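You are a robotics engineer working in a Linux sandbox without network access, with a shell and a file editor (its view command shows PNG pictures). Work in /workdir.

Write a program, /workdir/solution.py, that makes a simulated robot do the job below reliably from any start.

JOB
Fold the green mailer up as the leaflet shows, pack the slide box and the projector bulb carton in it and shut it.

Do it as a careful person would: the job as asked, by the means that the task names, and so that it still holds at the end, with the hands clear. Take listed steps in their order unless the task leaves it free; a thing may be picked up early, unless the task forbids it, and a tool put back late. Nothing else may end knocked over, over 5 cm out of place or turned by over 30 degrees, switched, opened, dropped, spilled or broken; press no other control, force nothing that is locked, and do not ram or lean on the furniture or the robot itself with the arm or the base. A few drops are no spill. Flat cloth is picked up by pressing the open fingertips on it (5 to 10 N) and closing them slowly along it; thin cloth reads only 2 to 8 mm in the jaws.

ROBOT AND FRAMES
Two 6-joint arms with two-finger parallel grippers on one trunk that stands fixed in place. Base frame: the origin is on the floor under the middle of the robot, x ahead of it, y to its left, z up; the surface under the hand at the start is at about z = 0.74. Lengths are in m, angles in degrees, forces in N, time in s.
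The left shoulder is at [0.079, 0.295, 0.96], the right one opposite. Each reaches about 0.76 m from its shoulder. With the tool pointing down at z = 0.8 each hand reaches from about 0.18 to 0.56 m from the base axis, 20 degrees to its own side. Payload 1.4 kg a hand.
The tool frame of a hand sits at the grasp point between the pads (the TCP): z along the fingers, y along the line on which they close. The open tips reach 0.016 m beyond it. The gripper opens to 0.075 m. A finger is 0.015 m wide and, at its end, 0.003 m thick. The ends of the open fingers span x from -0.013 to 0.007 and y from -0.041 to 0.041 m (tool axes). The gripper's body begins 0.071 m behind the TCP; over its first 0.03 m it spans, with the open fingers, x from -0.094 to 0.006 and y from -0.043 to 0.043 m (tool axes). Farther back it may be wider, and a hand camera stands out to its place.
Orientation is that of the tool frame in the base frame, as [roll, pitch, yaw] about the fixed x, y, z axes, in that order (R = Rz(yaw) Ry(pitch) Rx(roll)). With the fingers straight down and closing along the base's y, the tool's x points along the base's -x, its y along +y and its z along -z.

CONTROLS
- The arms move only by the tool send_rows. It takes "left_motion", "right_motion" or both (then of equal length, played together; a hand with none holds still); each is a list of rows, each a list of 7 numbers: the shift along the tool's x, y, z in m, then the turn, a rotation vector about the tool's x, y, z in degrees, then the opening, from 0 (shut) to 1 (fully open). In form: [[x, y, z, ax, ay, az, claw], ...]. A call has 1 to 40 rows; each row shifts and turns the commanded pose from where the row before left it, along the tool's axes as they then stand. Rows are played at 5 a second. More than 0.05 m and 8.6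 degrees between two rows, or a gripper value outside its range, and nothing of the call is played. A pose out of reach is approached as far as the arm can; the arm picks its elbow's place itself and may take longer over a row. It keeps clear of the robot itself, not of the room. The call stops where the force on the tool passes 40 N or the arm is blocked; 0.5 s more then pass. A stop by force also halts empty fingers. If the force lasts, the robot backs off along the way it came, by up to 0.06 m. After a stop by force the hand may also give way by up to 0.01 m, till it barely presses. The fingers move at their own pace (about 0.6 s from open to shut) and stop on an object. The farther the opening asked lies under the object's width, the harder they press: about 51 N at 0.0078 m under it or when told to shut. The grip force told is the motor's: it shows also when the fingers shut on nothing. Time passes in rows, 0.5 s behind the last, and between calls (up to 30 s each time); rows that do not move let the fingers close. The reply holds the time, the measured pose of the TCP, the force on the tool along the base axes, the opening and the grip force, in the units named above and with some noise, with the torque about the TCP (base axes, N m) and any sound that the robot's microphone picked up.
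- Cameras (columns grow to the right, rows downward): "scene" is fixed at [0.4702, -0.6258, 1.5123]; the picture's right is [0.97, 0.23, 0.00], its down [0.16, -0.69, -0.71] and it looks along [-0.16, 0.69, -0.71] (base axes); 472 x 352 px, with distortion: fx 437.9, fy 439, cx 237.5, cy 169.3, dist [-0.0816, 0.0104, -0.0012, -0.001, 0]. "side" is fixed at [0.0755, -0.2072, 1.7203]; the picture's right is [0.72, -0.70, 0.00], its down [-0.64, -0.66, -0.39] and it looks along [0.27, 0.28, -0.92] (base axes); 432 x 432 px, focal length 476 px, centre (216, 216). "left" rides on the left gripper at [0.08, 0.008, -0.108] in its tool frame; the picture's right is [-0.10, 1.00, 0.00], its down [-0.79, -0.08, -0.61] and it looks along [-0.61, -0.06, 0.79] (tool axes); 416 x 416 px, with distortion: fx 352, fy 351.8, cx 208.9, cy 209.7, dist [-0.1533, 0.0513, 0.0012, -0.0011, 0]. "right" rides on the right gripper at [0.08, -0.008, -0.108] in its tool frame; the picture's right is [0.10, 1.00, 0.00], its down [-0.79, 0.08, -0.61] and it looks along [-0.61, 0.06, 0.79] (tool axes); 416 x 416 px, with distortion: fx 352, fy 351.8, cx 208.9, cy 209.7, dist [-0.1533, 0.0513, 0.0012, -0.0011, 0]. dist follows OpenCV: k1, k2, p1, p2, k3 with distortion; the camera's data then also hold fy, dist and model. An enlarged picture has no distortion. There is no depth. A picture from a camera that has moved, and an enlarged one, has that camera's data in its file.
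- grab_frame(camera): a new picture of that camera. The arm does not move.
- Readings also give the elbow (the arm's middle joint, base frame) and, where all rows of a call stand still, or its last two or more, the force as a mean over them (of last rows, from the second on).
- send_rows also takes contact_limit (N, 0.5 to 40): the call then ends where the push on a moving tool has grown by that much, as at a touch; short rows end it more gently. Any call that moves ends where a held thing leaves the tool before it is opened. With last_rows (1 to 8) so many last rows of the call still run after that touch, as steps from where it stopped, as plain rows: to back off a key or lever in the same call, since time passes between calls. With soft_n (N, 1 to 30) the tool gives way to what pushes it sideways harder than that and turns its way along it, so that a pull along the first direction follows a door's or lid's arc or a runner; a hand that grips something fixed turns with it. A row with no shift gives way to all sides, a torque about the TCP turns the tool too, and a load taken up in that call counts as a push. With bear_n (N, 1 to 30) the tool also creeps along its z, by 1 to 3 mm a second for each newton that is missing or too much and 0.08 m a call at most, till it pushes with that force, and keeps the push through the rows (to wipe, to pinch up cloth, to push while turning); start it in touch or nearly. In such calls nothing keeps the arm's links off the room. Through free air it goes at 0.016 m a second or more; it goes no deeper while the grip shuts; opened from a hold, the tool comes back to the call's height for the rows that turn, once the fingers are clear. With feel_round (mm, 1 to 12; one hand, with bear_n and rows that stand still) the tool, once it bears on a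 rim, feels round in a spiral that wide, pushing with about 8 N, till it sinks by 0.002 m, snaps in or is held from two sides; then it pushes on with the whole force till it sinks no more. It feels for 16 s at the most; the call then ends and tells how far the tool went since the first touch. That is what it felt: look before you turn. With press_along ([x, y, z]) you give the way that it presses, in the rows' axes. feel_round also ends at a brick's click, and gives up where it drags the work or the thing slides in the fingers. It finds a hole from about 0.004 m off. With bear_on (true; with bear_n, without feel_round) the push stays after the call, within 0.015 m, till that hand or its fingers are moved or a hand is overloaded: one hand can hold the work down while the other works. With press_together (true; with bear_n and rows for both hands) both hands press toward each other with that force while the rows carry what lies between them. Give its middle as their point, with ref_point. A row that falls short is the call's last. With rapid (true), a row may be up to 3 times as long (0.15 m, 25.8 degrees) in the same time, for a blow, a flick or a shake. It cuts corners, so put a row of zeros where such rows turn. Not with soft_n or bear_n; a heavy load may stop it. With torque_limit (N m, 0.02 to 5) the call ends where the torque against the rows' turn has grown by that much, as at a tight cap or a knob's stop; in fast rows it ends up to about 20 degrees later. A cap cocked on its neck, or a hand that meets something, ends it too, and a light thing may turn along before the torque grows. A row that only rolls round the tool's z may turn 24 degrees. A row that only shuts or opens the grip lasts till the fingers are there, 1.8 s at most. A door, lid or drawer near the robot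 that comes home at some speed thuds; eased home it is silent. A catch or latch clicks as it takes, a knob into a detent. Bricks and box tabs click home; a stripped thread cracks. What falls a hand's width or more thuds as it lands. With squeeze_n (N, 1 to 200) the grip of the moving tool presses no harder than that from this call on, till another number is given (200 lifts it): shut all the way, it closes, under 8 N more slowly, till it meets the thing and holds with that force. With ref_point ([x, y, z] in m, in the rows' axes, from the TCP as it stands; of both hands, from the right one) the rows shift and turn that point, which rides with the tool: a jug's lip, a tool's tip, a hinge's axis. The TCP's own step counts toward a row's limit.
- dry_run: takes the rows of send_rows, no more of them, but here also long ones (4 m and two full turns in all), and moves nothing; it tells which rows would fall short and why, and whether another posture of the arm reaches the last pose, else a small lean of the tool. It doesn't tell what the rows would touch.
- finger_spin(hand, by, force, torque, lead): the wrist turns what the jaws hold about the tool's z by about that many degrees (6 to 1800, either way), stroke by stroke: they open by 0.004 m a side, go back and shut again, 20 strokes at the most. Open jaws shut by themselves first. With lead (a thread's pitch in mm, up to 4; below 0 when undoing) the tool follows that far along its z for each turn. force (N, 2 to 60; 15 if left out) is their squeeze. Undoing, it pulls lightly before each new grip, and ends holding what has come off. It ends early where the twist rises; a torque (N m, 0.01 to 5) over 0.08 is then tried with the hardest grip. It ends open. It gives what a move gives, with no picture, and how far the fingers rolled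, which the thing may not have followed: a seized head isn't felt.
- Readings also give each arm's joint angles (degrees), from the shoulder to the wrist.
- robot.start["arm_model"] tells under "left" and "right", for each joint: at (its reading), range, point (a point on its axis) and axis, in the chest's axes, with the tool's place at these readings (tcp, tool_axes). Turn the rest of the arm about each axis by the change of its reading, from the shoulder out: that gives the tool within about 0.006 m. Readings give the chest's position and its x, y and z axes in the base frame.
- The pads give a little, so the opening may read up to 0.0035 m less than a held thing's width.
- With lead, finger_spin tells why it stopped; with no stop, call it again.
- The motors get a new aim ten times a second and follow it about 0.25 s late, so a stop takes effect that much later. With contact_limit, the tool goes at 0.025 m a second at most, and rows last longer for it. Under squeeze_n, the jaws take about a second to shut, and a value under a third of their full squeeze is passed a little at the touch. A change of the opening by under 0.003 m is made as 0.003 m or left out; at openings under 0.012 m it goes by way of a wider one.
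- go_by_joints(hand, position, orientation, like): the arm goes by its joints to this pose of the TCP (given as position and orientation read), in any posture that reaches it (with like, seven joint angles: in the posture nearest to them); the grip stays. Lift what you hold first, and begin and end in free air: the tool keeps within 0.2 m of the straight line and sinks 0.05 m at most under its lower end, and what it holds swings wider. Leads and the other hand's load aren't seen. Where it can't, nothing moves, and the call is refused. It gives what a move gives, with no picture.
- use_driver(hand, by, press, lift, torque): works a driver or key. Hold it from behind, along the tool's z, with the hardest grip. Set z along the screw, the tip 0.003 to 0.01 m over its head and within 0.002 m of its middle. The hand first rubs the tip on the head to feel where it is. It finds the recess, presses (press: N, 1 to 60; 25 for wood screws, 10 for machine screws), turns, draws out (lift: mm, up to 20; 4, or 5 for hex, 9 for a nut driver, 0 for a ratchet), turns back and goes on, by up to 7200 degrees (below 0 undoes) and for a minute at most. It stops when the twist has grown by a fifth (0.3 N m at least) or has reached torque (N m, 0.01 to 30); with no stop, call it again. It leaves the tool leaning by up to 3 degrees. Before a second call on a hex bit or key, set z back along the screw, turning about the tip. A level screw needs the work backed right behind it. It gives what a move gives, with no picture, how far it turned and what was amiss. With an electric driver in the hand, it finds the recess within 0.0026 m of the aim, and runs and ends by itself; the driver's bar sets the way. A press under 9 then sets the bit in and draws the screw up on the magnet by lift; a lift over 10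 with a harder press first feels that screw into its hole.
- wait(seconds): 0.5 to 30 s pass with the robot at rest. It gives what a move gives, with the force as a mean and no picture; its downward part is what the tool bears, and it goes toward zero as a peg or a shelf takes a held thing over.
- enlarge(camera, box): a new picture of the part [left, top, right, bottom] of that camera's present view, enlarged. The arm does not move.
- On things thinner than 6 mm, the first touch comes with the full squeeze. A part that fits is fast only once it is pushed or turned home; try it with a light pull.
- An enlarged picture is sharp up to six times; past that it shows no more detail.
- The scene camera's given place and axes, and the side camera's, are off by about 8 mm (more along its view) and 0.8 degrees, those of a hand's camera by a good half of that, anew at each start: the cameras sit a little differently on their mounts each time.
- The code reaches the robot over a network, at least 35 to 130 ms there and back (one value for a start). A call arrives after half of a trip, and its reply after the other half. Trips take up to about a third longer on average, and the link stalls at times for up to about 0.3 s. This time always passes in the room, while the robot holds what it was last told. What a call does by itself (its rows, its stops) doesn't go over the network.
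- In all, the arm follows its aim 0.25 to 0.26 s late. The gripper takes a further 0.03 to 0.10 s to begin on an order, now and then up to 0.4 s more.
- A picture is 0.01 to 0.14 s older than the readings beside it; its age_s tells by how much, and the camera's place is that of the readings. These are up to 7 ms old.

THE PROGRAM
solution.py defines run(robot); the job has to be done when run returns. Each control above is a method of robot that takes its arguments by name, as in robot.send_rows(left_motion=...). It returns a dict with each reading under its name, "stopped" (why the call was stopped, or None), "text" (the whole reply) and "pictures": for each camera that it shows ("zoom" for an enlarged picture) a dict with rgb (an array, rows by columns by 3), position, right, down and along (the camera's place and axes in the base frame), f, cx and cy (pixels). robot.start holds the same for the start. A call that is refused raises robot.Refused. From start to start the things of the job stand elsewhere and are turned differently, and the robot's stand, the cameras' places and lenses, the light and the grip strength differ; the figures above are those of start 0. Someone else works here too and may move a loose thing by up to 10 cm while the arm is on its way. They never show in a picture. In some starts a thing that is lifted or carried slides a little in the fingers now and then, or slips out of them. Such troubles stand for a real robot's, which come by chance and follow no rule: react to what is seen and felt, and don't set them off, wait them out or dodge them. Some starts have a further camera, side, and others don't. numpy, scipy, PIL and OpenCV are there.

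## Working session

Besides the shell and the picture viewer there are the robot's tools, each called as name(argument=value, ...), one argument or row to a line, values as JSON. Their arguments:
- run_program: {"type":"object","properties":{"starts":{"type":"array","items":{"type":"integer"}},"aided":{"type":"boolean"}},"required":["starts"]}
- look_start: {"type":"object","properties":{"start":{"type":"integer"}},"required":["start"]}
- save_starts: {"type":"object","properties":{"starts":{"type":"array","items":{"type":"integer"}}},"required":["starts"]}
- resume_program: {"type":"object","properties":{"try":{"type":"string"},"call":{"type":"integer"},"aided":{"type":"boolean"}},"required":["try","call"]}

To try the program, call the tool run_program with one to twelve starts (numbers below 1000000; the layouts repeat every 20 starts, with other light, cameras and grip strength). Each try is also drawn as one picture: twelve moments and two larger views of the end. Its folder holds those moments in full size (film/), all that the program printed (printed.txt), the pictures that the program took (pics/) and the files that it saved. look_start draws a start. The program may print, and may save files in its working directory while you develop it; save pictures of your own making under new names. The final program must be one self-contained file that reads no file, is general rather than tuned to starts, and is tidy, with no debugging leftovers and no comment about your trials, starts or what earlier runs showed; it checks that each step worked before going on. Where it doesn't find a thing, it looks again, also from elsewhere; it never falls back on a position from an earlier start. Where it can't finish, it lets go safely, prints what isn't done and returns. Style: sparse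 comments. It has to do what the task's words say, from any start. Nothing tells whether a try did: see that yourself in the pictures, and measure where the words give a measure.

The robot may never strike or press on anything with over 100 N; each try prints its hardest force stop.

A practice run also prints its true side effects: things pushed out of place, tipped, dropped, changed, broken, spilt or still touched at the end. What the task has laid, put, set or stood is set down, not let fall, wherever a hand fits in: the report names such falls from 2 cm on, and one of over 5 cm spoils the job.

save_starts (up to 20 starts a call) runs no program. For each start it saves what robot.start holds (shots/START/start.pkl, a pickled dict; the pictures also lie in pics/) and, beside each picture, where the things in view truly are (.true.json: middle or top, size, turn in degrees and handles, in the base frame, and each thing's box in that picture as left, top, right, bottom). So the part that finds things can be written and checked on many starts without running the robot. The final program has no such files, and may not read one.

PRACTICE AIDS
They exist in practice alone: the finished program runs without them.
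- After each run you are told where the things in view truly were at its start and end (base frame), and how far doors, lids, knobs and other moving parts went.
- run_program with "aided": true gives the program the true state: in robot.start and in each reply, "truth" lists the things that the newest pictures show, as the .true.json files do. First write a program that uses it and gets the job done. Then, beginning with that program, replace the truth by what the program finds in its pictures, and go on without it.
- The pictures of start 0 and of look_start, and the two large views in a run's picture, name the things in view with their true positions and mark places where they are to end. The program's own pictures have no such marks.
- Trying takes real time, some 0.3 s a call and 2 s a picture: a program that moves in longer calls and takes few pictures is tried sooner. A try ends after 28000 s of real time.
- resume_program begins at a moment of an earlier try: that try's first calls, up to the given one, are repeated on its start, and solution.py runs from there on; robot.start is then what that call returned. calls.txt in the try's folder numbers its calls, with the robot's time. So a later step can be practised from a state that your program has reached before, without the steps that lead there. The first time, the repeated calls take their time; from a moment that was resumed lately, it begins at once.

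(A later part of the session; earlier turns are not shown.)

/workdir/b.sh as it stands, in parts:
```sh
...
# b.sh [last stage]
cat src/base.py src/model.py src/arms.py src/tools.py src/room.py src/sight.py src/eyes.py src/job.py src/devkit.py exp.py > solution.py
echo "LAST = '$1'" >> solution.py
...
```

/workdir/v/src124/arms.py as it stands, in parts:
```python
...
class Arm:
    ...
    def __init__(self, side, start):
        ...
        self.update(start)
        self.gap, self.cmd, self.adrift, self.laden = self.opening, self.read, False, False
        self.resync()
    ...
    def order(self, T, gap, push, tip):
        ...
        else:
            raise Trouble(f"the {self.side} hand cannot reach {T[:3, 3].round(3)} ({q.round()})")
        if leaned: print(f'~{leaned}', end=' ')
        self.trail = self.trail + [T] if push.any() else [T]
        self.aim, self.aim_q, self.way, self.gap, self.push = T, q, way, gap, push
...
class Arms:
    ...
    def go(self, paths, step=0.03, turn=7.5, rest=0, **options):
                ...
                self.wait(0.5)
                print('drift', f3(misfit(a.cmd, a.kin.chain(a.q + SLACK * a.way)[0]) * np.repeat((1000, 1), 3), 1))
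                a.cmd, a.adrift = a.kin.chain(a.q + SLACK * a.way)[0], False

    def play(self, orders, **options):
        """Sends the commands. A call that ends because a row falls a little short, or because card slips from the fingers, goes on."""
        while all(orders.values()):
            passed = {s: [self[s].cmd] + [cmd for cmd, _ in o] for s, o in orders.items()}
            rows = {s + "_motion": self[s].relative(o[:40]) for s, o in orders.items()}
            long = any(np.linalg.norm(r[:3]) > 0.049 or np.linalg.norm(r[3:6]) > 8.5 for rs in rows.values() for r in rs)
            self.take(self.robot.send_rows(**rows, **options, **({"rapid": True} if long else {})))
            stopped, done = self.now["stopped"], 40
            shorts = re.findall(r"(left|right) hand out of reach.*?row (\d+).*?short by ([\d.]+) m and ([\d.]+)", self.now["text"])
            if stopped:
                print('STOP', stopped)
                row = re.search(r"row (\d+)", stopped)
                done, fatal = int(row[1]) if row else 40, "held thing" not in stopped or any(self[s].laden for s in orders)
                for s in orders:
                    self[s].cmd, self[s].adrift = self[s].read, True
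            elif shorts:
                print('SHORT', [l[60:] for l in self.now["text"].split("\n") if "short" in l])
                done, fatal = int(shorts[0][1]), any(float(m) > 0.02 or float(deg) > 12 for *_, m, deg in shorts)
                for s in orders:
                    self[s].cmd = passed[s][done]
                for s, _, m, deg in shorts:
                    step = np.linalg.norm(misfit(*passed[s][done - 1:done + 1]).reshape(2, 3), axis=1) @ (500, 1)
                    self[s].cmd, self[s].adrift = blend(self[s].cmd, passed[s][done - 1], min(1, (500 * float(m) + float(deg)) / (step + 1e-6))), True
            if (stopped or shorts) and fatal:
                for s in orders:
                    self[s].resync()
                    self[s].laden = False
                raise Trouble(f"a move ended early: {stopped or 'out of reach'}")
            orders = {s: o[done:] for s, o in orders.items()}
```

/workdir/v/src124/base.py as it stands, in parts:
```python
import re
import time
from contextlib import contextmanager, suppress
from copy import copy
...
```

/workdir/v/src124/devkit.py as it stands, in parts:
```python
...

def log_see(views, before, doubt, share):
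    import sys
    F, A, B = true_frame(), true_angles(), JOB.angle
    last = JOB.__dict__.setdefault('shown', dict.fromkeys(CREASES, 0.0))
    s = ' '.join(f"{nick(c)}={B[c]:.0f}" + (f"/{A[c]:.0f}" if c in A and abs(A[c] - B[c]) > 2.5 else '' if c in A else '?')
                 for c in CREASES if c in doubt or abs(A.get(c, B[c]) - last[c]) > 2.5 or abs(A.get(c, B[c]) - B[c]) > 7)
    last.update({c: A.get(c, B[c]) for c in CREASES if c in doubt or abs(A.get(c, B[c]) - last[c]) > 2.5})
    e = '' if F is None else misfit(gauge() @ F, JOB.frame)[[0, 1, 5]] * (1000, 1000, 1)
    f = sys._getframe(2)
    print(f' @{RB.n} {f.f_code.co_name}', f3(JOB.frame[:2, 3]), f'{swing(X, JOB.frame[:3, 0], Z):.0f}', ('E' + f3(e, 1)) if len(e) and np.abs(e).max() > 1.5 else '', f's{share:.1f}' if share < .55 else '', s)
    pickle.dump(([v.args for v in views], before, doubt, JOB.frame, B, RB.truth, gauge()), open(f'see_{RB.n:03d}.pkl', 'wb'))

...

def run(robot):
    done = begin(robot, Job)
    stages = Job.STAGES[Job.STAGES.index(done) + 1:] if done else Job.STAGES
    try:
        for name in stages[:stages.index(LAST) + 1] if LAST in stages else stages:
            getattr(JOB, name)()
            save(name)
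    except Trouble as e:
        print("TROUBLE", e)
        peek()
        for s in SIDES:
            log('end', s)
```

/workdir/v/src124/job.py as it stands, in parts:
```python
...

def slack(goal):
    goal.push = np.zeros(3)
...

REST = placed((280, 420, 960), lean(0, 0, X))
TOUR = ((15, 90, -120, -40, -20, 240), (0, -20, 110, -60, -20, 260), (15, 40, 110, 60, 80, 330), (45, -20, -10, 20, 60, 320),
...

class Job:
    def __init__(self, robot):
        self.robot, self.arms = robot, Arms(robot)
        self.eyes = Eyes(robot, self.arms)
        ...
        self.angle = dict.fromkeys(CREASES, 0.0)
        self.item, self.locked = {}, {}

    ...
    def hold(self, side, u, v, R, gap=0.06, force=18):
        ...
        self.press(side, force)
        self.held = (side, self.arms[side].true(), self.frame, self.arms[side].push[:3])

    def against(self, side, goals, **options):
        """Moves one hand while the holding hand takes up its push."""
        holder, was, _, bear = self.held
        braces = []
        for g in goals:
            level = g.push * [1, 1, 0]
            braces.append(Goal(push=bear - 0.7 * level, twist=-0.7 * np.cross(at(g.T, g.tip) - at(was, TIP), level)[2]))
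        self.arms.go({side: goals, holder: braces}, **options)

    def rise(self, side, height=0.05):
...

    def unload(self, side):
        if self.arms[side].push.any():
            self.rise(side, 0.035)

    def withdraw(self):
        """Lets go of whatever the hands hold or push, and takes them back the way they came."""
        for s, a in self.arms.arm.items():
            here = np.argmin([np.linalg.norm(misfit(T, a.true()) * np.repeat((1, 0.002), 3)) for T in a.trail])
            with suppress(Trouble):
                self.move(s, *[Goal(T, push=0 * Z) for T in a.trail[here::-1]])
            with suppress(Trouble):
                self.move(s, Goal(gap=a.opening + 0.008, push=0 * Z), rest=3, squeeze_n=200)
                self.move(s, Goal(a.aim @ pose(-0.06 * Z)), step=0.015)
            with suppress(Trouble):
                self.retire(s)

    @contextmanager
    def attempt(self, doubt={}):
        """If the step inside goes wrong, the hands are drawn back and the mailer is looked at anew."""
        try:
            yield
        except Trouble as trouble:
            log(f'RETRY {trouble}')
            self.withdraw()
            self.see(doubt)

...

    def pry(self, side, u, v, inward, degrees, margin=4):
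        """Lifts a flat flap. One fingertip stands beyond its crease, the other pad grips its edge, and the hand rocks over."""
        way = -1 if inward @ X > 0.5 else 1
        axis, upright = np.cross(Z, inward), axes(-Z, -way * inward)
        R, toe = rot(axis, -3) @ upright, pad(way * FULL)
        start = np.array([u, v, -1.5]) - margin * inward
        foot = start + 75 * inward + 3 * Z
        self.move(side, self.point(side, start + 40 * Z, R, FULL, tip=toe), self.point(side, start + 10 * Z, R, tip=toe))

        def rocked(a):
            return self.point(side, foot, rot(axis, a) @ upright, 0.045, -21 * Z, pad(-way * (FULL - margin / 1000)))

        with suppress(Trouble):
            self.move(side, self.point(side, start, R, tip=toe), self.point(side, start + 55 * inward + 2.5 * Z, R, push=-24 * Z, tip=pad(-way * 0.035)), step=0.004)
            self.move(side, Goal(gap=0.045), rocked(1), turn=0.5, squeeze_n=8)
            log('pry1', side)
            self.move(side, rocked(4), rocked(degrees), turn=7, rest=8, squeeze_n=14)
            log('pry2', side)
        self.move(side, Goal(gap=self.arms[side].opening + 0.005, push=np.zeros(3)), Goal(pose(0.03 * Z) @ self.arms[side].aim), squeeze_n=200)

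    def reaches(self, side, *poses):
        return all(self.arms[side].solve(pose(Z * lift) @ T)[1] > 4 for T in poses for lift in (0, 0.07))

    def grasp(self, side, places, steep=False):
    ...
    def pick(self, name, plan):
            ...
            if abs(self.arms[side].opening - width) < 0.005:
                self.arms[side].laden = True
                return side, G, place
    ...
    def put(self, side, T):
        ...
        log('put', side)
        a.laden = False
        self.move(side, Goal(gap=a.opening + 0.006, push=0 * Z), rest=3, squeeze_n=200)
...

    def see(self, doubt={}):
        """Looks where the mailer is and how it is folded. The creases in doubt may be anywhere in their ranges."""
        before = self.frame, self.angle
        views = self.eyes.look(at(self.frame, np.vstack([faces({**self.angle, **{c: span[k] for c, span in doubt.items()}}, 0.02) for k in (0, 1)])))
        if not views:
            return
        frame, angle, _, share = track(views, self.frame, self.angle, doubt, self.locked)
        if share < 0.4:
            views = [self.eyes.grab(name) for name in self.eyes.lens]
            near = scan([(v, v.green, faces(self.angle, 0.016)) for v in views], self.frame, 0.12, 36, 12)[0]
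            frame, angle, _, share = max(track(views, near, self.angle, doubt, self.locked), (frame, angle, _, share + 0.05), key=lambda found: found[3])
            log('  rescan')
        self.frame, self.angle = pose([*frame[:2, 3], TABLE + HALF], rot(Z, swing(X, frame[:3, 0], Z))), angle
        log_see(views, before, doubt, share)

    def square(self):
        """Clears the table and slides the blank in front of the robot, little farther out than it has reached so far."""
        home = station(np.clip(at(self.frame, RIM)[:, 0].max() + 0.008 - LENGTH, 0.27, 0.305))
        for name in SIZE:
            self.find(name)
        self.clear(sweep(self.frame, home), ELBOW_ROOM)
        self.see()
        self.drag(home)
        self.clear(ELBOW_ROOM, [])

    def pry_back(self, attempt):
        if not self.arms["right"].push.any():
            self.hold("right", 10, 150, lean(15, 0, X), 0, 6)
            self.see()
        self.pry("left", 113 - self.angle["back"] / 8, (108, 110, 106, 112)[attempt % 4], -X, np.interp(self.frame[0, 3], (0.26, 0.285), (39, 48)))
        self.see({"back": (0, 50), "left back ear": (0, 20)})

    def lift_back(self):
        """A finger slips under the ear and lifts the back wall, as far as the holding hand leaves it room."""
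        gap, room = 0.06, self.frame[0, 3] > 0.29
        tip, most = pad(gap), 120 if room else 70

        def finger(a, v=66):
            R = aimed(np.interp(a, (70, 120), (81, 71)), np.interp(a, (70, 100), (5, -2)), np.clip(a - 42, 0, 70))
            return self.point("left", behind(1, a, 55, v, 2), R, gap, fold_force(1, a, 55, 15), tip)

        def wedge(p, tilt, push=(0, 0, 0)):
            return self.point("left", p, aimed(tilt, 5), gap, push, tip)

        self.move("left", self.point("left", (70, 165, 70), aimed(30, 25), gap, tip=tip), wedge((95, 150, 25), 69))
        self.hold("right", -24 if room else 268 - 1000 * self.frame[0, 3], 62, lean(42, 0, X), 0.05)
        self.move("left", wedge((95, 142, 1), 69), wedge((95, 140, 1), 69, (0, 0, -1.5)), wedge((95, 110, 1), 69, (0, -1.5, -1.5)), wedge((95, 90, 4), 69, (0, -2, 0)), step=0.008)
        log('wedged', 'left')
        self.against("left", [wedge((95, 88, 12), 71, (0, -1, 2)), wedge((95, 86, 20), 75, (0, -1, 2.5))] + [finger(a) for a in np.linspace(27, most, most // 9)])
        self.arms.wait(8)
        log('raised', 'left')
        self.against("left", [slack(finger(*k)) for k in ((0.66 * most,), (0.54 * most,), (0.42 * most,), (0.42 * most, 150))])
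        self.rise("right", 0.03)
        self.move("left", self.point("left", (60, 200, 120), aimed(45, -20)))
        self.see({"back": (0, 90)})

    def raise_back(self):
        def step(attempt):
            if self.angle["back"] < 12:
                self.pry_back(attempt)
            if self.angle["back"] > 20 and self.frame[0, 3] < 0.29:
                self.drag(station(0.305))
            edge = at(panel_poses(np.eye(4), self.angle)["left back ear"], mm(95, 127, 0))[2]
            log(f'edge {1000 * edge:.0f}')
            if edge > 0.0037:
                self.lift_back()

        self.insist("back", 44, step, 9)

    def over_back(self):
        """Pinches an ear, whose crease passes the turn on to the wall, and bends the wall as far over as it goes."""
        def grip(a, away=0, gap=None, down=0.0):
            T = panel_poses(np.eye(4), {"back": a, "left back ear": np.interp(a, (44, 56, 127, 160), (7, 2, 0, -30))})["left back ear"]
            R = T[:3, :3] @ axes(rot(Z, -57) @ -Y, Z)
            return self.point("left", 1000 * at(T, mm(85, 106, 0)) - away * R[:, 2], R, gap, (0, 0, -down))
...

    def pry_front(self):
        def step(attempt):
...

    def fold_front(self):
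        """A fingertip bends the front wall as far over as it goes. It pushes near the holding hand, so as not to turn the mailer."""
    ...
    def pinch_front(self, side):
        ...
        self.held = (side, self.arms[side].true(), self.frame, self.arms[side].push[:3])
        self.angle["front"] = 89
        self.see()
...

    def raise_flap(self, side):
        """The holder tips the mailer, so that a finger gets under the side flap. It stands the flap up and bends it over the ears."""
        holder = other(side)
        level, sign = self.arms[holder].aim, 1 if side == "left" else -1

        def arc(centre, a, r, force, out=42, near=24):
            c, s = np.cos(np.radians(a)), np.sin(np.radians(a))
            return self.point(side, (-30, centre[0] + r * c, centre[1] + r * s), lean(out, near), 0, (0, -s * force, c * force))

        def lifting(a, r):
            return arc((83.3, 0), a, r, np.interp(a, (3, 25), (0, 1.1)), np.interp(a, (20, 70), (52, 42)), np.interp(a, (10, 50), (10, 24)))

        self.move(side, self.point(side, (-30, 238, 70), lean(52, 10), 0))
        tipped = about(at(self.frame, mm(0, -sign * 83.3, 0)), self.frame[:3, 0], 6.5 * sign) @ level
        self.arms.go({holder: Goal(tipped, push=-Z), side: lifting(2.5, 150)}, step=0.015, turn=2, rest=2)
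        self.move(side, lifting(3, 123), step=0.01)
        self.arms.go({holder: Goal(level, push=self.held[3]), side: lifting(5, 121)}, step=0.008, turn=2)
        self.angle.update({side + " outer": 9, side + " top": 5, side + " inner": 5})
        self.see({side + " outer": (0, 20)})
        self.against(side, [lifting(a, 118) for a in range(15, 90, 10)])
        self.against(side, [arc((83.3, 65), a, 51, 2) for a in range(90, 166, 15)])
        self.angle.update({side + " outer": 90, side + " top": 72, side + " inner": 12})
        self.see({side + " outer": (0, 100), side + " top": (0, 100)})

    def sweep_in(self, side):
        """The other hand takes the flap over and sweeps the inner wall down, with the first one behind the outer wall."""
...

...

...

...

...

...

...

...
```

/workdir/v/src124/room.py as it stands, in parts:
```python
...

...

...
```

```bash
cd /workdir; cat > e1.py <<'E'
from ed import *
import re
# ---- arms
sub('arms','self.gap, self.cmd, self.adrift, self.laden = self.opening, self.read, False, False','self.gap, self.cmd, self.adrift = self.opening, self.read, False\n        self.taken = None  # where the item in the hand came from')
sub('arms',"        if leaned: print(f'~{leaned}', end=' ')\n","        log_lean(leaned)\n")
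sub('arms',"print('drift', f3(misfit(a.cmd, a.kin.chain(a.q + SLACK * a.way)[0]) * np.repeat((1000, 1), 3), 1))","log('drift')")
method('arms','play','''
    def play(self, orders, **options):
        """Sends the commands. A call that ends because a row falls a little short, or because card slips from the fingers, goes on."""
        while all(orders.values()):
            arms = [self[s] for s in orders]
            passed = {s: [self[s].cmd] + [cmd for cmd, _ in o] for s, o in orders.items()}
            rows = {s + "_motion": self[s].relative(o[:40]) for s, o in orders.items()}
            long = any(np.linalg.norm(r[:3]) > 0.049 or np.linalg.norm(r[3:6]) > 8.5 for rs in rows.values() for r in rs)
            self.take(self.robot.send_rows(**rows, **options, **({"rapid": True} if long else {})))
            stopped, done, fatal = self.now["stopped"], 40, False
            shorts = re.findall(r"(left|right) hand out of reach.*?row (\\d+).*?short by ([\\d.]+) m and ([\\d.]+)", self.now["text"])
            if stopped:
                log('STOP ' + stopped[:90])
                row, slipped = re.search(r"row (\\d+)", stopped), "held thing" in stopped
                done, fatal = int(row[1]) if row else 40, not slipped or any(a.taken is not None for a in arms)
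                for a in arms:
                    a.cmd, a.adrift, a.taken = a.read, True, None if slipped else a.taken
            elif shorts:
                log(f'SHORT {shorts}')
                done, fatal = int(shorts[0][1]), any(float(m) > 0.02 or float(deg) > 12 for *_, m, deg in shorts)
                for s in orders:
                    self[s].cmd = passed[s][done]
                for s, _, m, deg in shorts:
                    step = np.linalg.norm(misfit(*passed[s][done - 1:done + 1]).reshape(2, 3), axis=1) @ (500, 1)
                    back = min(1, (500 * float(m) + float(deg)) / (step + 1e-6))
                    self[s].cmd, self[s].adrift = blend(self[s].cmd, passed[s][done - 1], back), True
            if fatal:
                for a in arms:
                    a.resync()
                raise Trouble(f"a move ended early ({stopped or 'out of reach'})")
            orders = {s: o[done:] for s, o in orders.items()}
''')
sub('arms','''            raise Trouble(f"the {self.side} hand cannot reach {T[:3, 3].round(3)} ({q.round()})")''','''            raise Trouble(f"the {self.side} hand cannot reach {T[:3, 3].round(3)}")''')
# ---- sight
method('sight','track','''
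def track(views, frame, angle, doubt, loose):
    """Follows the mailer from its last frame and angles. The creases in doubt are searched over their ranges, the loose ones may
    have given a little. Returns the frame, the angles and the share of edges found."""
    cameras, angle = [v.T for v in views], dict(angle)
    spread = np.r_[0.01, 0.01, 0.001, 1, 1, 4, [12 if c in doubt else 4 if c in loose else 1e-6 for c in CREASES]]
    for reaches in ((0.016, 0.012, 0.008, 0.005), (0.008, 0.005, 0.003, 0.002)):
        for c, (low, high) in doubt.items():
            options = np.arange(low, high + 1, 4.0)
            angle[c] = max(options, key=lambda a: sum(v.agreement(stacked(frame, {**angle, c: a})) for v in views) - 0.05 * abs(a - angle[c]))
        for v, T in zip(views, cameras):
            v.T = T
        frame, angle, _, share = fit(views, frame, angle, spread, (0.001, 0.12), reaches)
    return frame, {**angle, **{c: np.clip(angle[c], *span) for c, span in doubt.items()}}, share
''',indent='')
# ---- room
method('room','spots','''
def spots(side):
    """Places to put an item down on that side, the best first."""
    best = PARK[side]
    grid = [pose([x, y, TABLE], rot(Z, yaw)) for x in np.arange(0.325, 0.5, 0.015) for y in np.arange(-0.28, 0.3, 0.0125) for yaw in (0, 90)
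            if (x < 0.48 or yaw) and y * best[1, 3] > 0]
    return [best] + sorted(grid, key=lambda T: np.linalg.norm(T[:3, 3] - best[:3, 3]))
''',indent='')
sub('base','import time\n','')
# ---- job
sub('job','self.item, self.locked = {}, {}','self.item, self.loose = {}, []')
sub('job','''    def unload(self, side):
        if self.arms[side].push.any():
''','''    def holds(self, side):
        return self.arms[side].push.any()

    def unload(self, side):
        if self.holds(side):
''')
method('job','withdraw','''
    def withdraw(self):
        """Sets down what the hands carry, lets go of what they hold or push, and takes them back the way they came."""
        for s, a in self.arms.arm.items():
            if a.taken is not None:
                with suppress(Trouble):
                    self.travel(s, pose(0.012 * Z) @ a.taken, height=0.84)
                    self.put(s, a.taken)
            here = np.argmin([np.linalg.norm(misfit(T, a.true()) * np.repeat((1, 0.002), 3)) for T in a.trail])
            with suppress(Trouble):
                self.move(s, *[Goal(T, push=0 * Z) for T in a.trail[here::-1]])
            with suppress(Trouble):
                self.move(s, Goal(gap=a.opening + 0.008, push=0 * Z), rest=3, squeeze_n=200)
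                self.move(s, Goal(a.aim @ pose(-0.06 * Z)), step=0.015)
            with suppress(Trouble):
                self.retire(s)
''')
sub('job','''            log(f'RETRY {trouble}')
            self.withdraw()
            self.see(doubt)''','''            print(f"Drawing back, as {trouble}.")
            self.withdraw()
            self.locate(doubt)''')
method('job','insist','''
    def insist(self, step, least, tries=4):
        """Repeats a step till the creases in least are seen to stay folded that far."""
        for attempt in range(tries + 1):
            short = [c for c in least if self.angle[c] < least[c]]
            if not short:
                return
            if attempt == tries:
                raise Trouble(f"the crease '{short[0]}' does not stay folded")
            with self.attempt(dict.fromkeys(least, (0, 120))):
                step(attempt)
''')
method('job','drag','''
    def lies(self, target, leeway=1.0):
        return np.abs(misfit(target, self.frame)[[0, 1, 5]] / (0.008, 0.01, 2.5)).max() < leeway

    def drag(self, target, leeway=1.0):
        """Slides the mailer to the target, unless it is there within the leeway."""
        for attempt in range(8):
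            if self.lies(target, max(1, attempt / 3) if attempt else leeway):
                return
            with self.attempt():
                self.slide(target)
        raise Trouble("the mailer does not slide into place")
''')
method('job','pry','''
    def pry(self, side, u, v, inward, degrees, margin=4):
        """Lifts a flat flap. One fingertip stands beyond its crease, the other pad grips its edge, and the hand rocks over."""
        way = -1 if inward @ X > 0.5 else 1
        axis, upright = np.cross(Z, inward), axes(-Z, -way * inward)
        R, toe = rot(axis, -3) @ upright, pad(way * FULL)
        start = np.array([u, v, -1.5]) - margin * inward
        foot = start + 75 * inward + 3 * Z
        self.move(side, self.point(side, start + 40 * Z, R, FULL, tip=toe), self.point(side, start + 10 * Z, R, tip=toe))

        def rocked(a):
            return self.point(side, foot, rot(axis, a) @ upright, 0.045, -21 * Z, pad(-way * (FULL - margin / 1000)))

        with suppress(Trouble):
            planted = self.point(side, start + 55 * inward + 2.5 * Z, R, push=-24 * Z, tip=pad(-way * 0.035))
            self.move(side, self.point(side, start, R, tip=toe), planted, step=0.004)
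            self.move(side, Goal(gap=0.045), rocked(1), turn=0.5, squeeze_n=8)
            log('pry1', side)
            self.move(side, rocked(4), rocked(degrees), turn=7, rest=8, squeeze_n=14)
            log('pry2', side)
        a = self.arms[side]
        self.move(side, Goal(gap=a.opening + 0.005, push=0 * Z), Goal(pose(0.03 * Z) @ a.aim), squeeze_n=200)
''')
method('job','find','''
    def viewpoints(self, sides):
        """Yields once as the hands are, and then from each of a few other places."""
        yield
        for y in (300, 80):
            for side in sides:
                self.retire(other(side))
                self.travel(side, sided(side, placed((300, y, 930), lean(0, 12))), 0)
                self.arms.wait(0.5)
                yield

    def find(self, name):
        """Looks for an item where it was, and then all over the table."""
        if name in self.item and self.spot_item(name, self.item[name]):
            return
        for _ in self.viewpoints(SIDES if name == "slide box" else SIDES[::-1]):
            views = [self.eyes.grab(camera) for camera in SIDES]
            for half in TABLE_HALVES if name == "slide box" else TABLE_HALVES[::-1]:
                zooms = [self.eyes.zoom(camera, half) for camera in self.eyes.fixed]
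                if any(self.spot_item(name, T) for T in candidates(views + zooms, name)[:3]):
                    return
        raise Trouble(f"the {name} is not found")
''')
sub('job','self.arms[side].laden = True','self.arms[side].taken = T')
sub('job','a.laden = False','a.taken = None')
method('job','clear','''
    def parking(self, name, T, needed, wanted):
        """A hand, a grasp and a place for the item at T: off the ground that is needed, and if it can be off that wanted later."""
        side = "left" if T[1, 3] > 0 else "right"
        others = [footprint(n, P, 0.02) for n, P in self.item.items() if n != name]
        for ground in (Ground(needed + wanted + others), Ground(needed + others)):
            for place in spots(side):
                if ground.around(footprint(name, place)) > 0.014:
                    for spot in (place, place @ pose(R=rot(Z, 180))):
                        G = self.grasp(side, [T, spot])
                        if G is not None:
                            return side, G, spot
        raise Trouble(f"there is no place for the {name}")

    def clear(self, name, needed, wanted=()):
        """Takes an item off the ground that is needed; if no more ground is wanted, to where it is easy to take."""
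        for _ in range(4):
            T = self.item[name]
            handy = wanted or self.grasp("left" if T[1, 3] > 0 else "right", [T], steep=True) is not None
            if handy and Ground(needed).around(footprint(name, T)) > 0.008:
                return True
            with self.attempt():
                side, G, spot = self.pick(name, lambda T: self.parking(name, T, needed, list(wanted)))
                self.travel(side, pose(0.012 * Z) @ spot @ G, height=0.775)
                self.put(side, spot @ G)
                self.move(side, Goal(pose(0.07 * Z) @ spot @ G))
                self.item[name] = spot
            self.find(name)
        return False
''')
method('job','see','''
    def see(self, doubt={}):
        """Looks where the mailer is and how it is folded. The creases in doubt may be anywhere in their ranges."""
        extremes = [faces({**self.angle, **{c: span[k] for c, span in doubt.items()}}, 0.02) for k in (0, 1)]
        views = self.eyes.look(at(self.frame, np.vstack(extremes)))
        if views:
            frame, angle, share = track(views, self.frame, self.angle, doubt, self.loose)
            log_see(views, frame, angle, doubt, share)
            if share < 0.35:
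                raise Trouble("the mailer is not where it should be")
            self.frame, self.angle = pose([*frame[:2, 3], TABLE + HALF], rot(Z, swing(X, frame[:3, 0], Z))), angle

    def locate(self, doubt={}):
        """Looks for the mailer where it was, and then all round."""
        with suppress(Trouble):
            return self.see(doubt)
        for _ in self.viewpoints(SIDES):
            views = [self.eyes.grab(name) for name in self.eyes.lens]
            self.frame = scan([(v, v.green, faces(self.angle, 0.016)) for v in views], self.frame, 0.16, 45, 14)[0]
            with suppress(Trouble):
                return self.see(doubt)
        raise Trouble("the mailer is not found")

    def watch(self, *sides):
        """Takes the hands to where their cameras see the mailer from the side."""
        self.arms.go({s: self.point(s, (-10, 215, 120), lean(30, 0, X), FULL) for s in sides}, rest=2)
''')
method('job','square','''
    def square(self):
        """Clears the table and slides the blank in front of the robot, little farther out than it has reached so far."""
        for name in SIZE:
            self.find(name)
        self.home = station(np.clip(at(self.frame, RIM)[:, 0].max() + 0.008 - LENGTH, 0.27, 0.305))
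        for name in SIZE:
            self.clear(name, sweep(self.frame, self.home), ELBOW_ROOM)
        self.locate()
        self.drag(self.home)
        for name in SIZE:
            self.find(name)
            if not self.clear(name, ELBOW_ROOM):
                raise Trouble(f"the {name} stays in the way")
''')
method('job','pry_back','')
method('job','lift_back','''
    def lift_back(self):
        """A finger slips under the ear and lifts the back wall, as far as the holding hand leaves it room."""
        gap, room = 0.06, self.frame[0, 3] > 0.29
        tip, most, stiff = pad(gap), 120 if room else 70, 2 * (self.angle["back"] < 12)

        def finger(a, v=66):
            R = aimed(np.interp(a, (70, 120), (81, 71)), np.interp(a, (70, 100), (5, -2)), np.clip(a - 42, 0, 70))
            return self.point("left", behind(1, a, 55, v, 2), R, gap, fold_force(1, a, 55, 15) + np.interp(a, (35, 70), (stiff, 0)) * Z, tip)

        def wedge(p, tilt=69, push=(0, 0, 0)):
            return self.point("left", p, aimed(tilt, 5), gap, push, tip)

        self.move("left", self.point("left", (70, 165, 70), aimed(30, 25), gap, tip=tip), wedge((95, 150, 25)))
        self.hold("right", *((-24, 38) if room else (268 - 1000 * self.frame[0, 3], 22)), lean(42, 0, X), 0.05)
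        self.move("left", wedge((95, 142, 1)), wedge((95, 140, 1), push=(0, 0, -1.5)), wedge((95, 110, 1), push=(0, -1.5, -1.5)),
                  wedge((95, 90, 4), push=(0, -2, 0)), step=0.008)
        log('wedged', 'left')
        self.against("left", [wedge((95, 86, 12), 71, (0, -1, 2)), wedge((98, 78, 19), 75, (0, -1, 3)), finger(27)], turn=3)
        log('under', 'left')
        self.against("left", [finger(a) for a in np.linspace(34, most, most // 10)])
        self.arms.wait(8)
        log('raised', 'left')
        self.against("left", [slack(finger(*k)) for k in ((0.66 * most,), (0.54 * most,), (0.42 * most,), (0.42 * most, 150))])
        self.rise("right", 0.03)
        self.move("left", self.point("left", (60, 200, 120), aimed(45, -20)))
        self.see({"back": (0, 90), "left back ear": (0, 50)})
''')
method('job','raise_back','''
    def raise_back(self):
        def lifted():
            return at(panel_poses(np.eye(4), self.angle)["left back ear"], mm(95, 127, 0))[2]

        def step(attempt):
            self.drag(station(0.305) if self.angle["back"] > 20 else self.home, 1.8)
            if lifted() < 0.008:
                self.watch("right")
                self.travel("left", self.point("left", (80, 94, 60), lean(0)).T, FULL, 0.8)
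                self.pry("left", 80, 127, -Y, 30)
                self.see({"left back ear": (0, 50)})
            if lifted() > 0.006:
                self.lift_back()

        self.loose = ["back"]
        self.insist(step, {"back": 44}, 8)
''')
s=open('src/job.py').read()
s=s.replace('''"left back ear": np.interp(a, (44, 56, 127, 160), (7, 2, 0, -30))})''','''"left back ear": np.interp(a, (62, 90, 127, 160), (ear, 0, 0, -30))})''')
open('src/job.py','w').write(s)
method('job','over_back','''
    def over_back(self, attempt):
        """Pinches an ear, whose crease passes the turn on to the wall, and bends the wall as far over as it goes."""
        self.drag(station(0.32), 4.5)
        first, asked, ear = self.angle["back"], 146, max(self.angle["left back ear"], np.interp(self.angle["back"], (44, 56), (7, 2)))

        def grip(a, away=0, gap=None, down=0.0, ear=ear):
            T = panel_poses(np.eye(4), {"back": a, "left back ear": ear})["left back ear"]
            R = T[:3, :3] @ axes(rot(Z, -57) @ -Y, Z)
            return self.point("left", 1000 * at(T, mm(85, 106, 0)) - away * R[:, 2], R, gap, (0, 0, -down))

        def bent(a, down, ear=0.0):
            return grip(a, down=down, ear=np.interp(a, (62, 90, 127, 160), (ear, 0, 0, -30)))

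        self.move("right", self.point("right", (-10, 170, 70), lean(42, 0, X), 0.07))
        self.move("left", grip(first, 75, 0.028), grip(first, 35), grip(first), step=0.02)
        self.move("left", Goal(gap=0), rest=6, squeeze_n=50)
        log('pinched', 'left')
        self.frame, self.angle["back"] = station(0.34) @ pose(R=rot(Z, -2)), max(first, 62)
        self.move("left", grip(self.angle["back"], down=0.3), step=0.008, turn=3, rest=2)
        self.see()
        self.hold("right", -10, 155, lean(42, 0, X), 0.07)
        self.move("left", *[bent(a, np.interp(a, (55, 110), (2.5, 6)), ear) for a in np.linspace(self.angle["back"], asked, 15)], rest=2)
        self.angle["left back ear"] = 0
        for _ in range(3):
            log(f'over {asked:.0f}', 'left')
            self.see({"back": (100, 150)})
            if self.angle["back"] > 141:
                break
            asked += min(7, 145 - self.angle["back"])
            self.move("left", bent(asked, 7), turn=3, rest=2)
        self.arms.wait(12)
        self.move("left", *[bent(a, np.interp(a, (90, 130), (0.5, 5))) for a in np.linspace(asked, 86, 10)])
        self.move("left", Goal(gap=0.028, push=0 * Z), rest=3, squeeze_n=200)
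        self.move("left", grip(84, 60, ear=0), self.point("left", (30, 200, 120), aimed(40)))
        self.rise("right", 0.06)
        self.see({"back": (20, 100)})

    def back_wall(self):
        self.insist(self.over_back, {"back": 77}, 3)
''')
method('job','shift','')
method('job','pry_front','''
    def pry_front(self, attempt):
        self.drag(WORK, 2 if attempt else 1)
        self.move("right", self.point("right", (-10, 170, 80), lean(40, 0, X)))
        self.pry("left", -116.3 + self.angle["front"] / 8, 66, X, 29)
        self.see({"front": (0, 50)})
''')
method('job','fold_front','''
    def over_front(self, attempt):
        """A fingertip bends the front wall as far over as it goes. It pushes near the holding hand, so as not to turn the mailer."""
        def finger(a):
            flank = np.radians(max(a, 76))
            p = behind(-1, a, 64.6, -70, 5) + 12 * np.array([np.cos(flank), 0, -np.sin(flank)])
            force = fold_force(-1, a, 55, 10, np.interp(a, (10, 50, 80), (1.5, 0.7, 0.3)))
            near = np.interp(self.frame[0, 3], (0.38, 0.405), (21, 29))
            return self.point("left", np.maximum(p, (-200, -100, 4)), lean(35, np.interp(a, (50, 150), (near, 20)), X), 0, force)

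        self.drag(WORK, 2.5)
        self.hold("right", -10, 150, lean(42, 0, X), 0.07)
        first, asked = self.angle["front"], 156 + 6 * attempt
        self.travel("left", pose(-0.012 * X) @ finger(first).T, 0, 0.83)
        self.against("left", [finger(a) for a in np.linspace(first, asked, 2 + int((asked - first) / 7))])
        log('fold', 'left')
        self.arms.wait(14)
        self.against("left", [slack(finger(a)) for a in np.linspace(asked, 65, 5)[1:]])
        self.see({"front": (20, 100)})
        self.rise("left", 0.06)

    def front_wall(self):
        self.insist(self.pry_front, {"front": 15}, 7)
        self.loose = ["back", "front"]
        self.insist(self.over_front, {"front": 77}, 3)
''')
method('job','ears','''
    def ears(self):
        """The other hand stands in the box, where its fingers also keep the walls from passing upright."""
        def step(attempt):
            holder, R = other(side), lean(15, 0, X)
            if not self.holds(holder):
                self.drag(WORK, 2)
                self.move(side, self.point(side, (-30, 210, 120), lean(30)))
                self.rise(holder, max(0, 0.84 - self.arms[holder].aim[2, 3]))
                self.move(holder, self.point(holder, (-5, 120, 100), R, 0.05), self.point(holder, (0, 45, 90), R))
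                self.hold(holder, 0, 45, R, FULL)
                self.see()
            self.ear(side, wall)

        self.rise("right", 0.09)
        for side in SIDES:
            for wall in ("back", "front"):
                self.insist(step, {f"{side} {wall} ear": 80}, 3)
            self.rise(other(side), 0.09)
''')
for m in 'left_ears right_ears upright raised rolled seat_right raised_left rolled_left seat_left wing place tuck wing1 wing2 fork shut'.split(): method('job',m,'')
sub('job','''        self.held = (side, self.arms[side].true(), self.frame, self.arms[side].push[:3])
        self.angle["front"] = 89''','''        self.angle["front"] = 89''')
sub('job','''        self.held = (side, self.arms[side].true(), self.frame, self.arms[side].push[:3])
''','',0)
sub('job','''        self.held = (side, a.true(), self.frame, a.push[:3])
''','')
method('job','against','''
    def against(self, side, goals, **options):
        """Moves one hand while the other, which holds the mailer, takes up its push."""
        holder, braces = self.arms[other(side)], []
        for g in goals:
            level = g.push * [1, 1, 0]
            braces.append(Goal(push=holder.push[2] * Z - 0.7 * level, twist=-0.7 * np.cross(at(g.T, g.tip) - at(holder.aim, TIP), level)[2]))
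        self.arms.go({side: goals, holder.side: braces}, **options)
''')
method('job','raise_flap','''
    def raise_flap(self, side):
        """The holder tips the mailer, so that a finger gets under the side flap. It stands the flap up and bends it over the ears."""
        holder, (outer, top, inner) = other(side), side_creases(side)
        level, bear, sign = self.arms[holder].aim, self.arms[holder].push[2] * Z, 1 if side == "left" else -1
        bend = min(60, self.angle[top] + self.angle[inner])

        def arc(centre, a, r, force, out=42, near=24):
            c, s = np.cos(np.radians(a)), np.sin(np.radians(a))
            return self.point(side, (-30, centre[0] + r * c, centre[1] + r * s), lean(out, near), 0, (0, -s * force, c * force))

        def lifting(a, r):
            return arc((83.3, 0), a, r, np.interp(a, (3, 25), (0, 1.1)), np.interp(a, (20, 70), (52, 42)), np.interp(a, (10, 50), (10, 24)))

        self.move(side, self.point(side, (-30, 238, 70), lean(52, 10), 0))
        tipped = about(at(self.frame, mm(0, -sign * 83.3, 0)), self.frame[:3, 0], 6.5 * sign) @ level
        self.arms.go({holder: Goal(tipped, push=-Z), side: lifting(2.5, 150)}, step=0.015, turn=2, rest=2)
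        self.move(side, lifting(3, 123), step=0.01)
        self.arms.go({holder: Goal(level, push=bear), side: lifting(5, 121)}, step=0.008, turn=2)
        self.angle.update({c: max(5, self.angle[c]) for c in (outer, top, inner)})
        self.see({outer: (0, self.angle[outer] + 15)})
        self.against(side, [lifting(a + bend / 2, 118 * np.cos(np.radians(bend / 2))) for a in range(15, 90, 10)])
        self.against(side, [arc((83.3, 65), a, 51, 2) for a in np.linspace(90 + bend, 165, 6)])
        self.angle.update({outer: 90, top: 72, inner: max(12, self.angle[inner])})
        self.see({outer: (0, 100), top: (0, 100)})
        if self.angle[outer] < 75 or self.angle[top] < 45:
            raise Trouble(f"the {side} flap has not come up")
''')
sub('job','''    def latch(self, side):
        sweeper, clicks = other(side), self.arms.clicks
''','''    def latch(self, side, clicks):
        """Works the inner wall home till its tab is heard to click, and presses the wall's top down."""
        sweeper = other(side)
''')
sub('job','''        self.locked.update({f"{side} {part}": 90.0 for part in ("front ear", "back ear", "outer", "top", "inner")})
        self.see()
''','''        self.angle.update({f"{side} front ear": 90, f"{side} back ear": 90, **dict(zip(side_creases(side), (90, 86, 93)))})
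        self.see({side + " outer": (40, 92)})

    def side_wall(self, side):
        def step(attempt):
            clicks = self.arms.clicks
            self.pinch_front(other(side))
            if not self.lies(WORK, 3.5):
                self.carry(other(side), WORK)
            if self.angle["back"] < 78:
                self.prop_back(side)
            self.raise_flap(side)
            self.sweep_in(side)
            self.latch(side, clicks)

        self.insist(step, dict(zip(side_creases(side), (80, 60, 60))), 3)

    def right_wall(self):
        self.side_wall("right")

    def left_wall(self):
        self.side_wall("left")
        self.angle.update(front=89.5, back=90)
        self.loose = []
''')
sub('job','''def slack(goal):''','''def side_creases(side):
    return [f"{side} {part}" for part in ("outer", "top", "inner")]


def slack(goal):''')
sub('job','REST = placed','WORK = station(0.4)\nREST = placed')
sub('room','\n\nclass Ground:','TABLE_HALVES = [np.mgrid[0.25:0.7:5j, -0.05:0.5:5j, TABLE:TABLE:1j].reshape(3, -1).T * (1, s, 1) for s in (1, -1)]\n\n\nclass Ground:')
method('job','stow','''
    def in_box(self, name, floor):
        """Whether the item is seen lying in the box, if need be from above."""
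        place = self.frame @ pose(mm(4, 0, 0) + floor * Z, rot(Z, 90))
        found = self.spot_item(name, place)
        for side in SIDES:
            if not found:
                beside, above = (self.point(side, (-40, v, 135), lean(0, 0, X), FULL) for v in (215, 90))
                self.move(side, beside, above, rest=2)
                found = self.spot_item(name, place)
                self.move(side, beside)
        return found

    def stow(self, name, floor):
        """Sets an item down in the box, with the hand tipped back a little to stay off the lid."""
        def spot(yaw, u=7, v=0, z=0):
            return self.frame @ pose(mm(u, v, z + 3) + floor * Z, rot(Y, -5) @ rot(Z, yaw))

        def plan(T):
            side = "left" if T[1, 3] > self.frame[1, 3] else "right"
            self.move(other(side), self.point(other(side), (-30, 230, 130), lean(15, 10)))
            for G in grasps(True) + grasps():
                for yaw in (90, -90):
                    if self.reaches(side, T @ G, spot(yaw) @ G):
                        return side, G, yaw
            raise Trouble(f"the {name} is out of reach")

        for _ in range(4):
            with self.attempt():
                side, G, yaw = self.pick(name, plan)
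                sign, over = (1 if side == "left" else -1), 80 - 1000 * floor

                def through(*places, step):
                    self.move(side, *[Goal(spot(yaw, *p) @ G) for p in places], step=step)

                self.travel(side, spot(yaw, -30, sign * 190, 25 - 1000 * floor) @ G, height=0.775)
                self.see()
                through((-30, sign * 160, over), (-30, sign * 30, over), (-12, 0, over), (-10, 0, over - 25), step=0.025)
                through((5, 0, 10), step=0.012)
                self.put(side, spot(yaw) @ G)
                through((5, 0, 15), step=0.005)
                through((-10, 0, over - 20), (-25, 0, over + 10), (-30, sign * 200, over + 20), step=0.02)
                self.see()
            if self.in_box(name, floor):
                return
            self.find(name)
            if Ground([rectangle(self.frame, mm(-55, -85), mm(55, 85))]).around(footprint(name, self.item[name])) == 0:
                break
        raise Trouble(f"the {name} does not lie in the box")
''')
method('job','let_go','''
    def let_go(self, side, back=0.07, tilt=12):
        if self.holds(side):
            a = self.arms[side]
            self.move(side, Goal(gap=0.02, push=0 * Z), rest=2, squeeze_n=200)
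            T = about(at(a.aim, TIP), self.frame[:3, 1], -tilt) @ a.aim
            self.move(side, Goal(T), Goal(T @ pose(-back * Z)))

    def shift(self, side, target):
        """Brings the box to the target, and lets go of it."""
        for attempt in range(4):
            if self.lies(target, 1 + attempt / 2):
                return self.let_go(side)
            with self.attempt():
                if not self.holds(side):
                    self.pinch_front(side)
                self.carry(side, target)
        raise Trouble("the box does not slide into place")
''')
method('job','overfold','''
    def overfold(self, side, name, spot, table, asked, force, give=0.0):
        """Bends a flap of the lid far over with a fingertip at that spot of the blank, so that it springs back to about square.
        The lid may give by so many degrees meanwhile."""
        def finger(a, shift=(0, 0, 0), give=0.0):
            T = panel_poses(np.eye(4), {"back": 89.5, "lid": np.interp(a, (0, 25, 70, 110), (0, give, give, 0)), name: a})[name]
            R = aimed(*(np.interp(a, (0, 30, 90, 120, 150, 170), k) for k in table))
            return self.point(side, 1000 * at(T, mm(*spot, -5)) + shift, R, 0, np.interp(a, (-10, 10), (0, force)) * T[:3, 2])

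        self.move(side, finger(-15, (-50, 150, 30)), finger(-15, (0, 100, 20)), finger(-15))
        for part in np.array_split(np.linspace(-10, asked, asked // 9), 4):
            self.against(side, [finger(a, give=give) for a in part])
            log(f'over {part[-1]:.0f}', side)
        self.arms.wait(2)
        self.against(side, [slack(finger(a)) for a in np.linspace(asked, 0.4 * asked, 11)[1:]] + [slack(finger(0.37 * asked, (-10, 110, 30)))])
        self.see({name.replace("left", side): (0, 130)})

    def tuck(self, attempt):
        if not self.holds("right"):
            self.shift("right", station(0.375))
            self.pinch_lid("right")
        self.overfold("left", "tuck", (216.5 + 46, 5), TUCK_POSTURES, 102 + 4 * attempt, 4.4)

    def left_wing(self, attempt):
        if not self.holds("right"):
            self.pinch_lid("right")
        self.overfold("left", "left wing", (116.7 + 40, 72 + 40), WING_POSTURES, 175, 2.8)

    def right_wing(self, attempt):
        if not self.holds("left"):
            self.pinch_front("left")
        self.overfold("right", "left wing", (116.7 + 40, 72 + 40), WING_POSTURES, 175, 2.8, 14 if self.angle["right wing"] < 20 else 5)

    def lid_flaps(self):
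        self.insist(self.tuck, {"tuck": 45})
        self.insist(self.left_wing, {"left wing": 88})
        self.let_go("right", 0.1, 0)
        self.insist(self.right_wing, {"right wing": 88}, 5)
        self.shift("left", station(0.36))

    def lay_lid(self):
        """One fingertip lies on the tuck and bends it in, the other on the lid. They lay it over till the tuck is behind the front wall.
        Returns the spot where the one on the lid has got to."""
        def fork(lid, short=0.0, off=0.0, up=0.0):
            bend, b, inward, down, tilt = (np.interp(lid, FORK[0], k) for k in FORK[1:])
            P = panel_poses(np.eye(4), {"back": 89.5, "lid": lid, "tuck": bend - short})
            q = 1000 * at(P["tuck"], mm(216.5 + b + short / 10, 8, -1.5))
            R, normal = rot(Y, tilt) @ lean(np.interp(lid, (15, 60), (28, 12)), 0, X), P["lid"][:3, 2]
            gap = (off + 1.5 + (q - 1000 * at(P["lid"], mm(216.5, 0, 0))) @ normal) / -(R[:, 1] @ normal) / 1000
            return self.point("left", q + up * Z, R, gap, max(0, 1 - short / 40) * np.array([inward, 0, -down]), pad(-gap))

        first, R = min(self.angle["lid"], 50), lean(28, 0, X)
        self.move("left", self.point("left", (-80, 70, 170), R), self.point("left", (-60, 40, 222), R), fork(first, 42, 8, 38), fork(first, 42, 8, 10))
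        self.move("left", fork(first, 22, 8), fork(first, 2, 6), fork(first), step=0.005)
        self.angle["tuck"] = 102
        self.see({"lid": (first, first + 20)})
        for part in ((8, 15), (22, 30), (38, 45), (52,), (59,), (67,)):
            self.move("left", *[fork(max(first, a)) for a in part], step=0.006, rest=1)
            log(f'lid {part[-1]}', "left")
        self.angle["tuck"] = 106
        self.see({"lid": (40, 92)})
        return at(inv(lid_pose(self.angle["lid"])), self.where("left", pad(self.arms["left"].opening)) / 1000)[:2]
''')
s=open('src/job.py').read()
s=s[:s.index('    def shut2(self):')]+'''    def shut(self, attempt):
        """Lays the lid over and presses it home with one fingertip."""
        def thumb(a, force, gap=FULL, up=0):
            return self.point("left", 1000 * at(lid_pose(a), (*spot, -HALF)) + up * Z, lean(12, 0, X), gap, -force * Z, pad(gap))

        self.watch("right")
        if self.angle["lid"] < 64:
            spot = self.lay_lid()
            self.move("left", thumb(self.angle["lid"], 6, self.arms["left"].opening), thumb(self.angle["lid"] + 2, 6), step=0.006, turn=4, rest=2)
        else:
            spot = mm(171, 8)
            self.travel("left", thumb(self.angle["lid"], 0, up=15).T, FULL, 0.88)
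        self.angle["tuck"] = 90
        self.see({"lid": (40, 92)})
        self.move("left", thumb(84, 6), thumb(91, 10), step=0.006, rest=2)
        log('lid', "left")
        self.move("left", thumb(90, 0), step=0.001)
        self.rise("left", 0.06)
        self.watch("left")
        self.arms.wait(3)
        self.see({"lid": (20, 92)})

    def close(self):
        self.insist(self.shut, {"lid": 86}, 3)
        self.retire(*SIDES)


STEPS = (("find the blank", Job.survey), ("make room", Job.square), ("lift the back wall", Job.raise_back), ("fold the back wall", Job.back_wall),
         ("fold the front wall", Job.front_wall), ("turn the ears in", Job.ears), ("roll the right wall", Job.right_wall),
         ("roll the left wall", Job.left_wall), ("pack the slide box and the bulb carton", Job.pack),
         ("fold the tuck and the wings", Job.lid_flaps), ("shut the lid", Job.close))


def run(robot):
    job = Job(robot)
    for k, (what, step) in enumerate(STEPS):
        try:
            step(job)
        except Exception as trouble:
            print(f"Stopped, as {trouble}. Not done: {'; '.join(left for left, _ in STEPS[k:])}.")
            with suppress(Exception):
                job.withdraw()
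            return
        print(f"Done: {what}.")
'''
s=s.replace('''def side_creases(side):''','''def lid_pose(degrees):
    return panel_poses(np.eye(4), {"back": 89.5, "lid": degrees})["lid"]


def side_creases(side):''')
s=s.replace('''

class Job:''','''# The hand's tilt, bearing and roll while a flap of the lid is at 0, 30, 90, 120, 150 and 170 degrees.
TUCK_POSTURES = ((50, 50, 45, 42, 40, 40), (-8, -4, 14, 35, 58, 70), (0, 0, 20, 60, 120, 150))
WING_POSTURES = ((58, 58, 58, 58, 62, 64), (-12, -7, 14, 24, 42, 54), (-5, -15, 0, 0, 0, 0))
# By the lid's angle: the tuck's bend, the fingertip's place on it, its push inward and down, and the hand's tilt.
FORK = np.array([(0, 102, 30, 0, 5, 8), (8, 105, 30, 0, 5, 5), (15, 108, 30, 0, 5.5, 0), (30, 112, 32, 0, 6.5, 0), (38, 113, 34, 0, 7, -2),
                 (45, 114, 35, 0.3, 7.5, -4), (52, 114, 35, 0.7, 8, -7), (59, 114, 35, 1, 8, -12), (67, 114, 35, 1.2, 8, -19)]).T


class Job:''',1)
open('src/job.py','w').write(s)
# ---- devkit
sub('devkit','def log_see(views, before, doubt, share):\n    import sys\n    F, A, B = true_frame(), true_angles(), JOB.angle','''def log_lean(n):
    if n > 7:
        print(f'~{n}', end=' ')


def log_see(views, frame, B, doubt, share):
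    import sys
    F, A, before = true_frame(), true_angles(), (JOB.frame, JOB.angle)''')
sub('devkit',"misfit(gauge() @ F, JOB.frame)[[0, 1, 5]] * (1000, 1000, 1)\n    f =","misfit(gauge() @ F, frame)[[0, 1, 5]] * (1000, 1000, 1)\n    f =")
sub('devkit',"f3(JOB.frame[:2, 3]), f'{swing(X, JOB.frame[:3, 0], Z):.0f}', ('E' + f3(e, 1)) if len(e) and np.abs(e).max() > 1.5","f3(frame[:2, 3]), f'{swing(X, frame[:3, 0], Z):.0f}', ('E' + f3(e, 1)) if len(e) and np.abs(e).max() > 3.5")
sub('devkit',"before, doubt, JOB.frame, B,","before, doubt, frame, B,")
sub('devkit',"or abs(A.get(c, B[c]) - B[c]) > 7)","or abs(A.get(c, B[c]) - B[c]) > 12)")
method('devkit','run','''
def run(robot):
    done = begin(robot, Job)
    stages = [s.__name__ for _, s in STEPS]
    stages = stages[stages.index(done) + 1:] if done else stages
    try:
        for name in stages[:stages.index(LAST) + 1] if LAST in stages else stages:
            getattr(JOB, name)()
            save(name)
    except Trouble as e:
        print("TROUBLE", e)
        peek()
        JOB.withdraw()
''',indent='')
E
python3 e1.py && ./b.sh && grep -n "held\b\|locked\|laden" src/{job,arms,devkit}.py; cat exp.py | head
```

```text
src/job.py:736:        """Slides the box, held by its front wall, to the target."""
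src/arms.py:158:                row, slipped = re.search(r"row (\d+)", stopped), "held thing" in stopped
```

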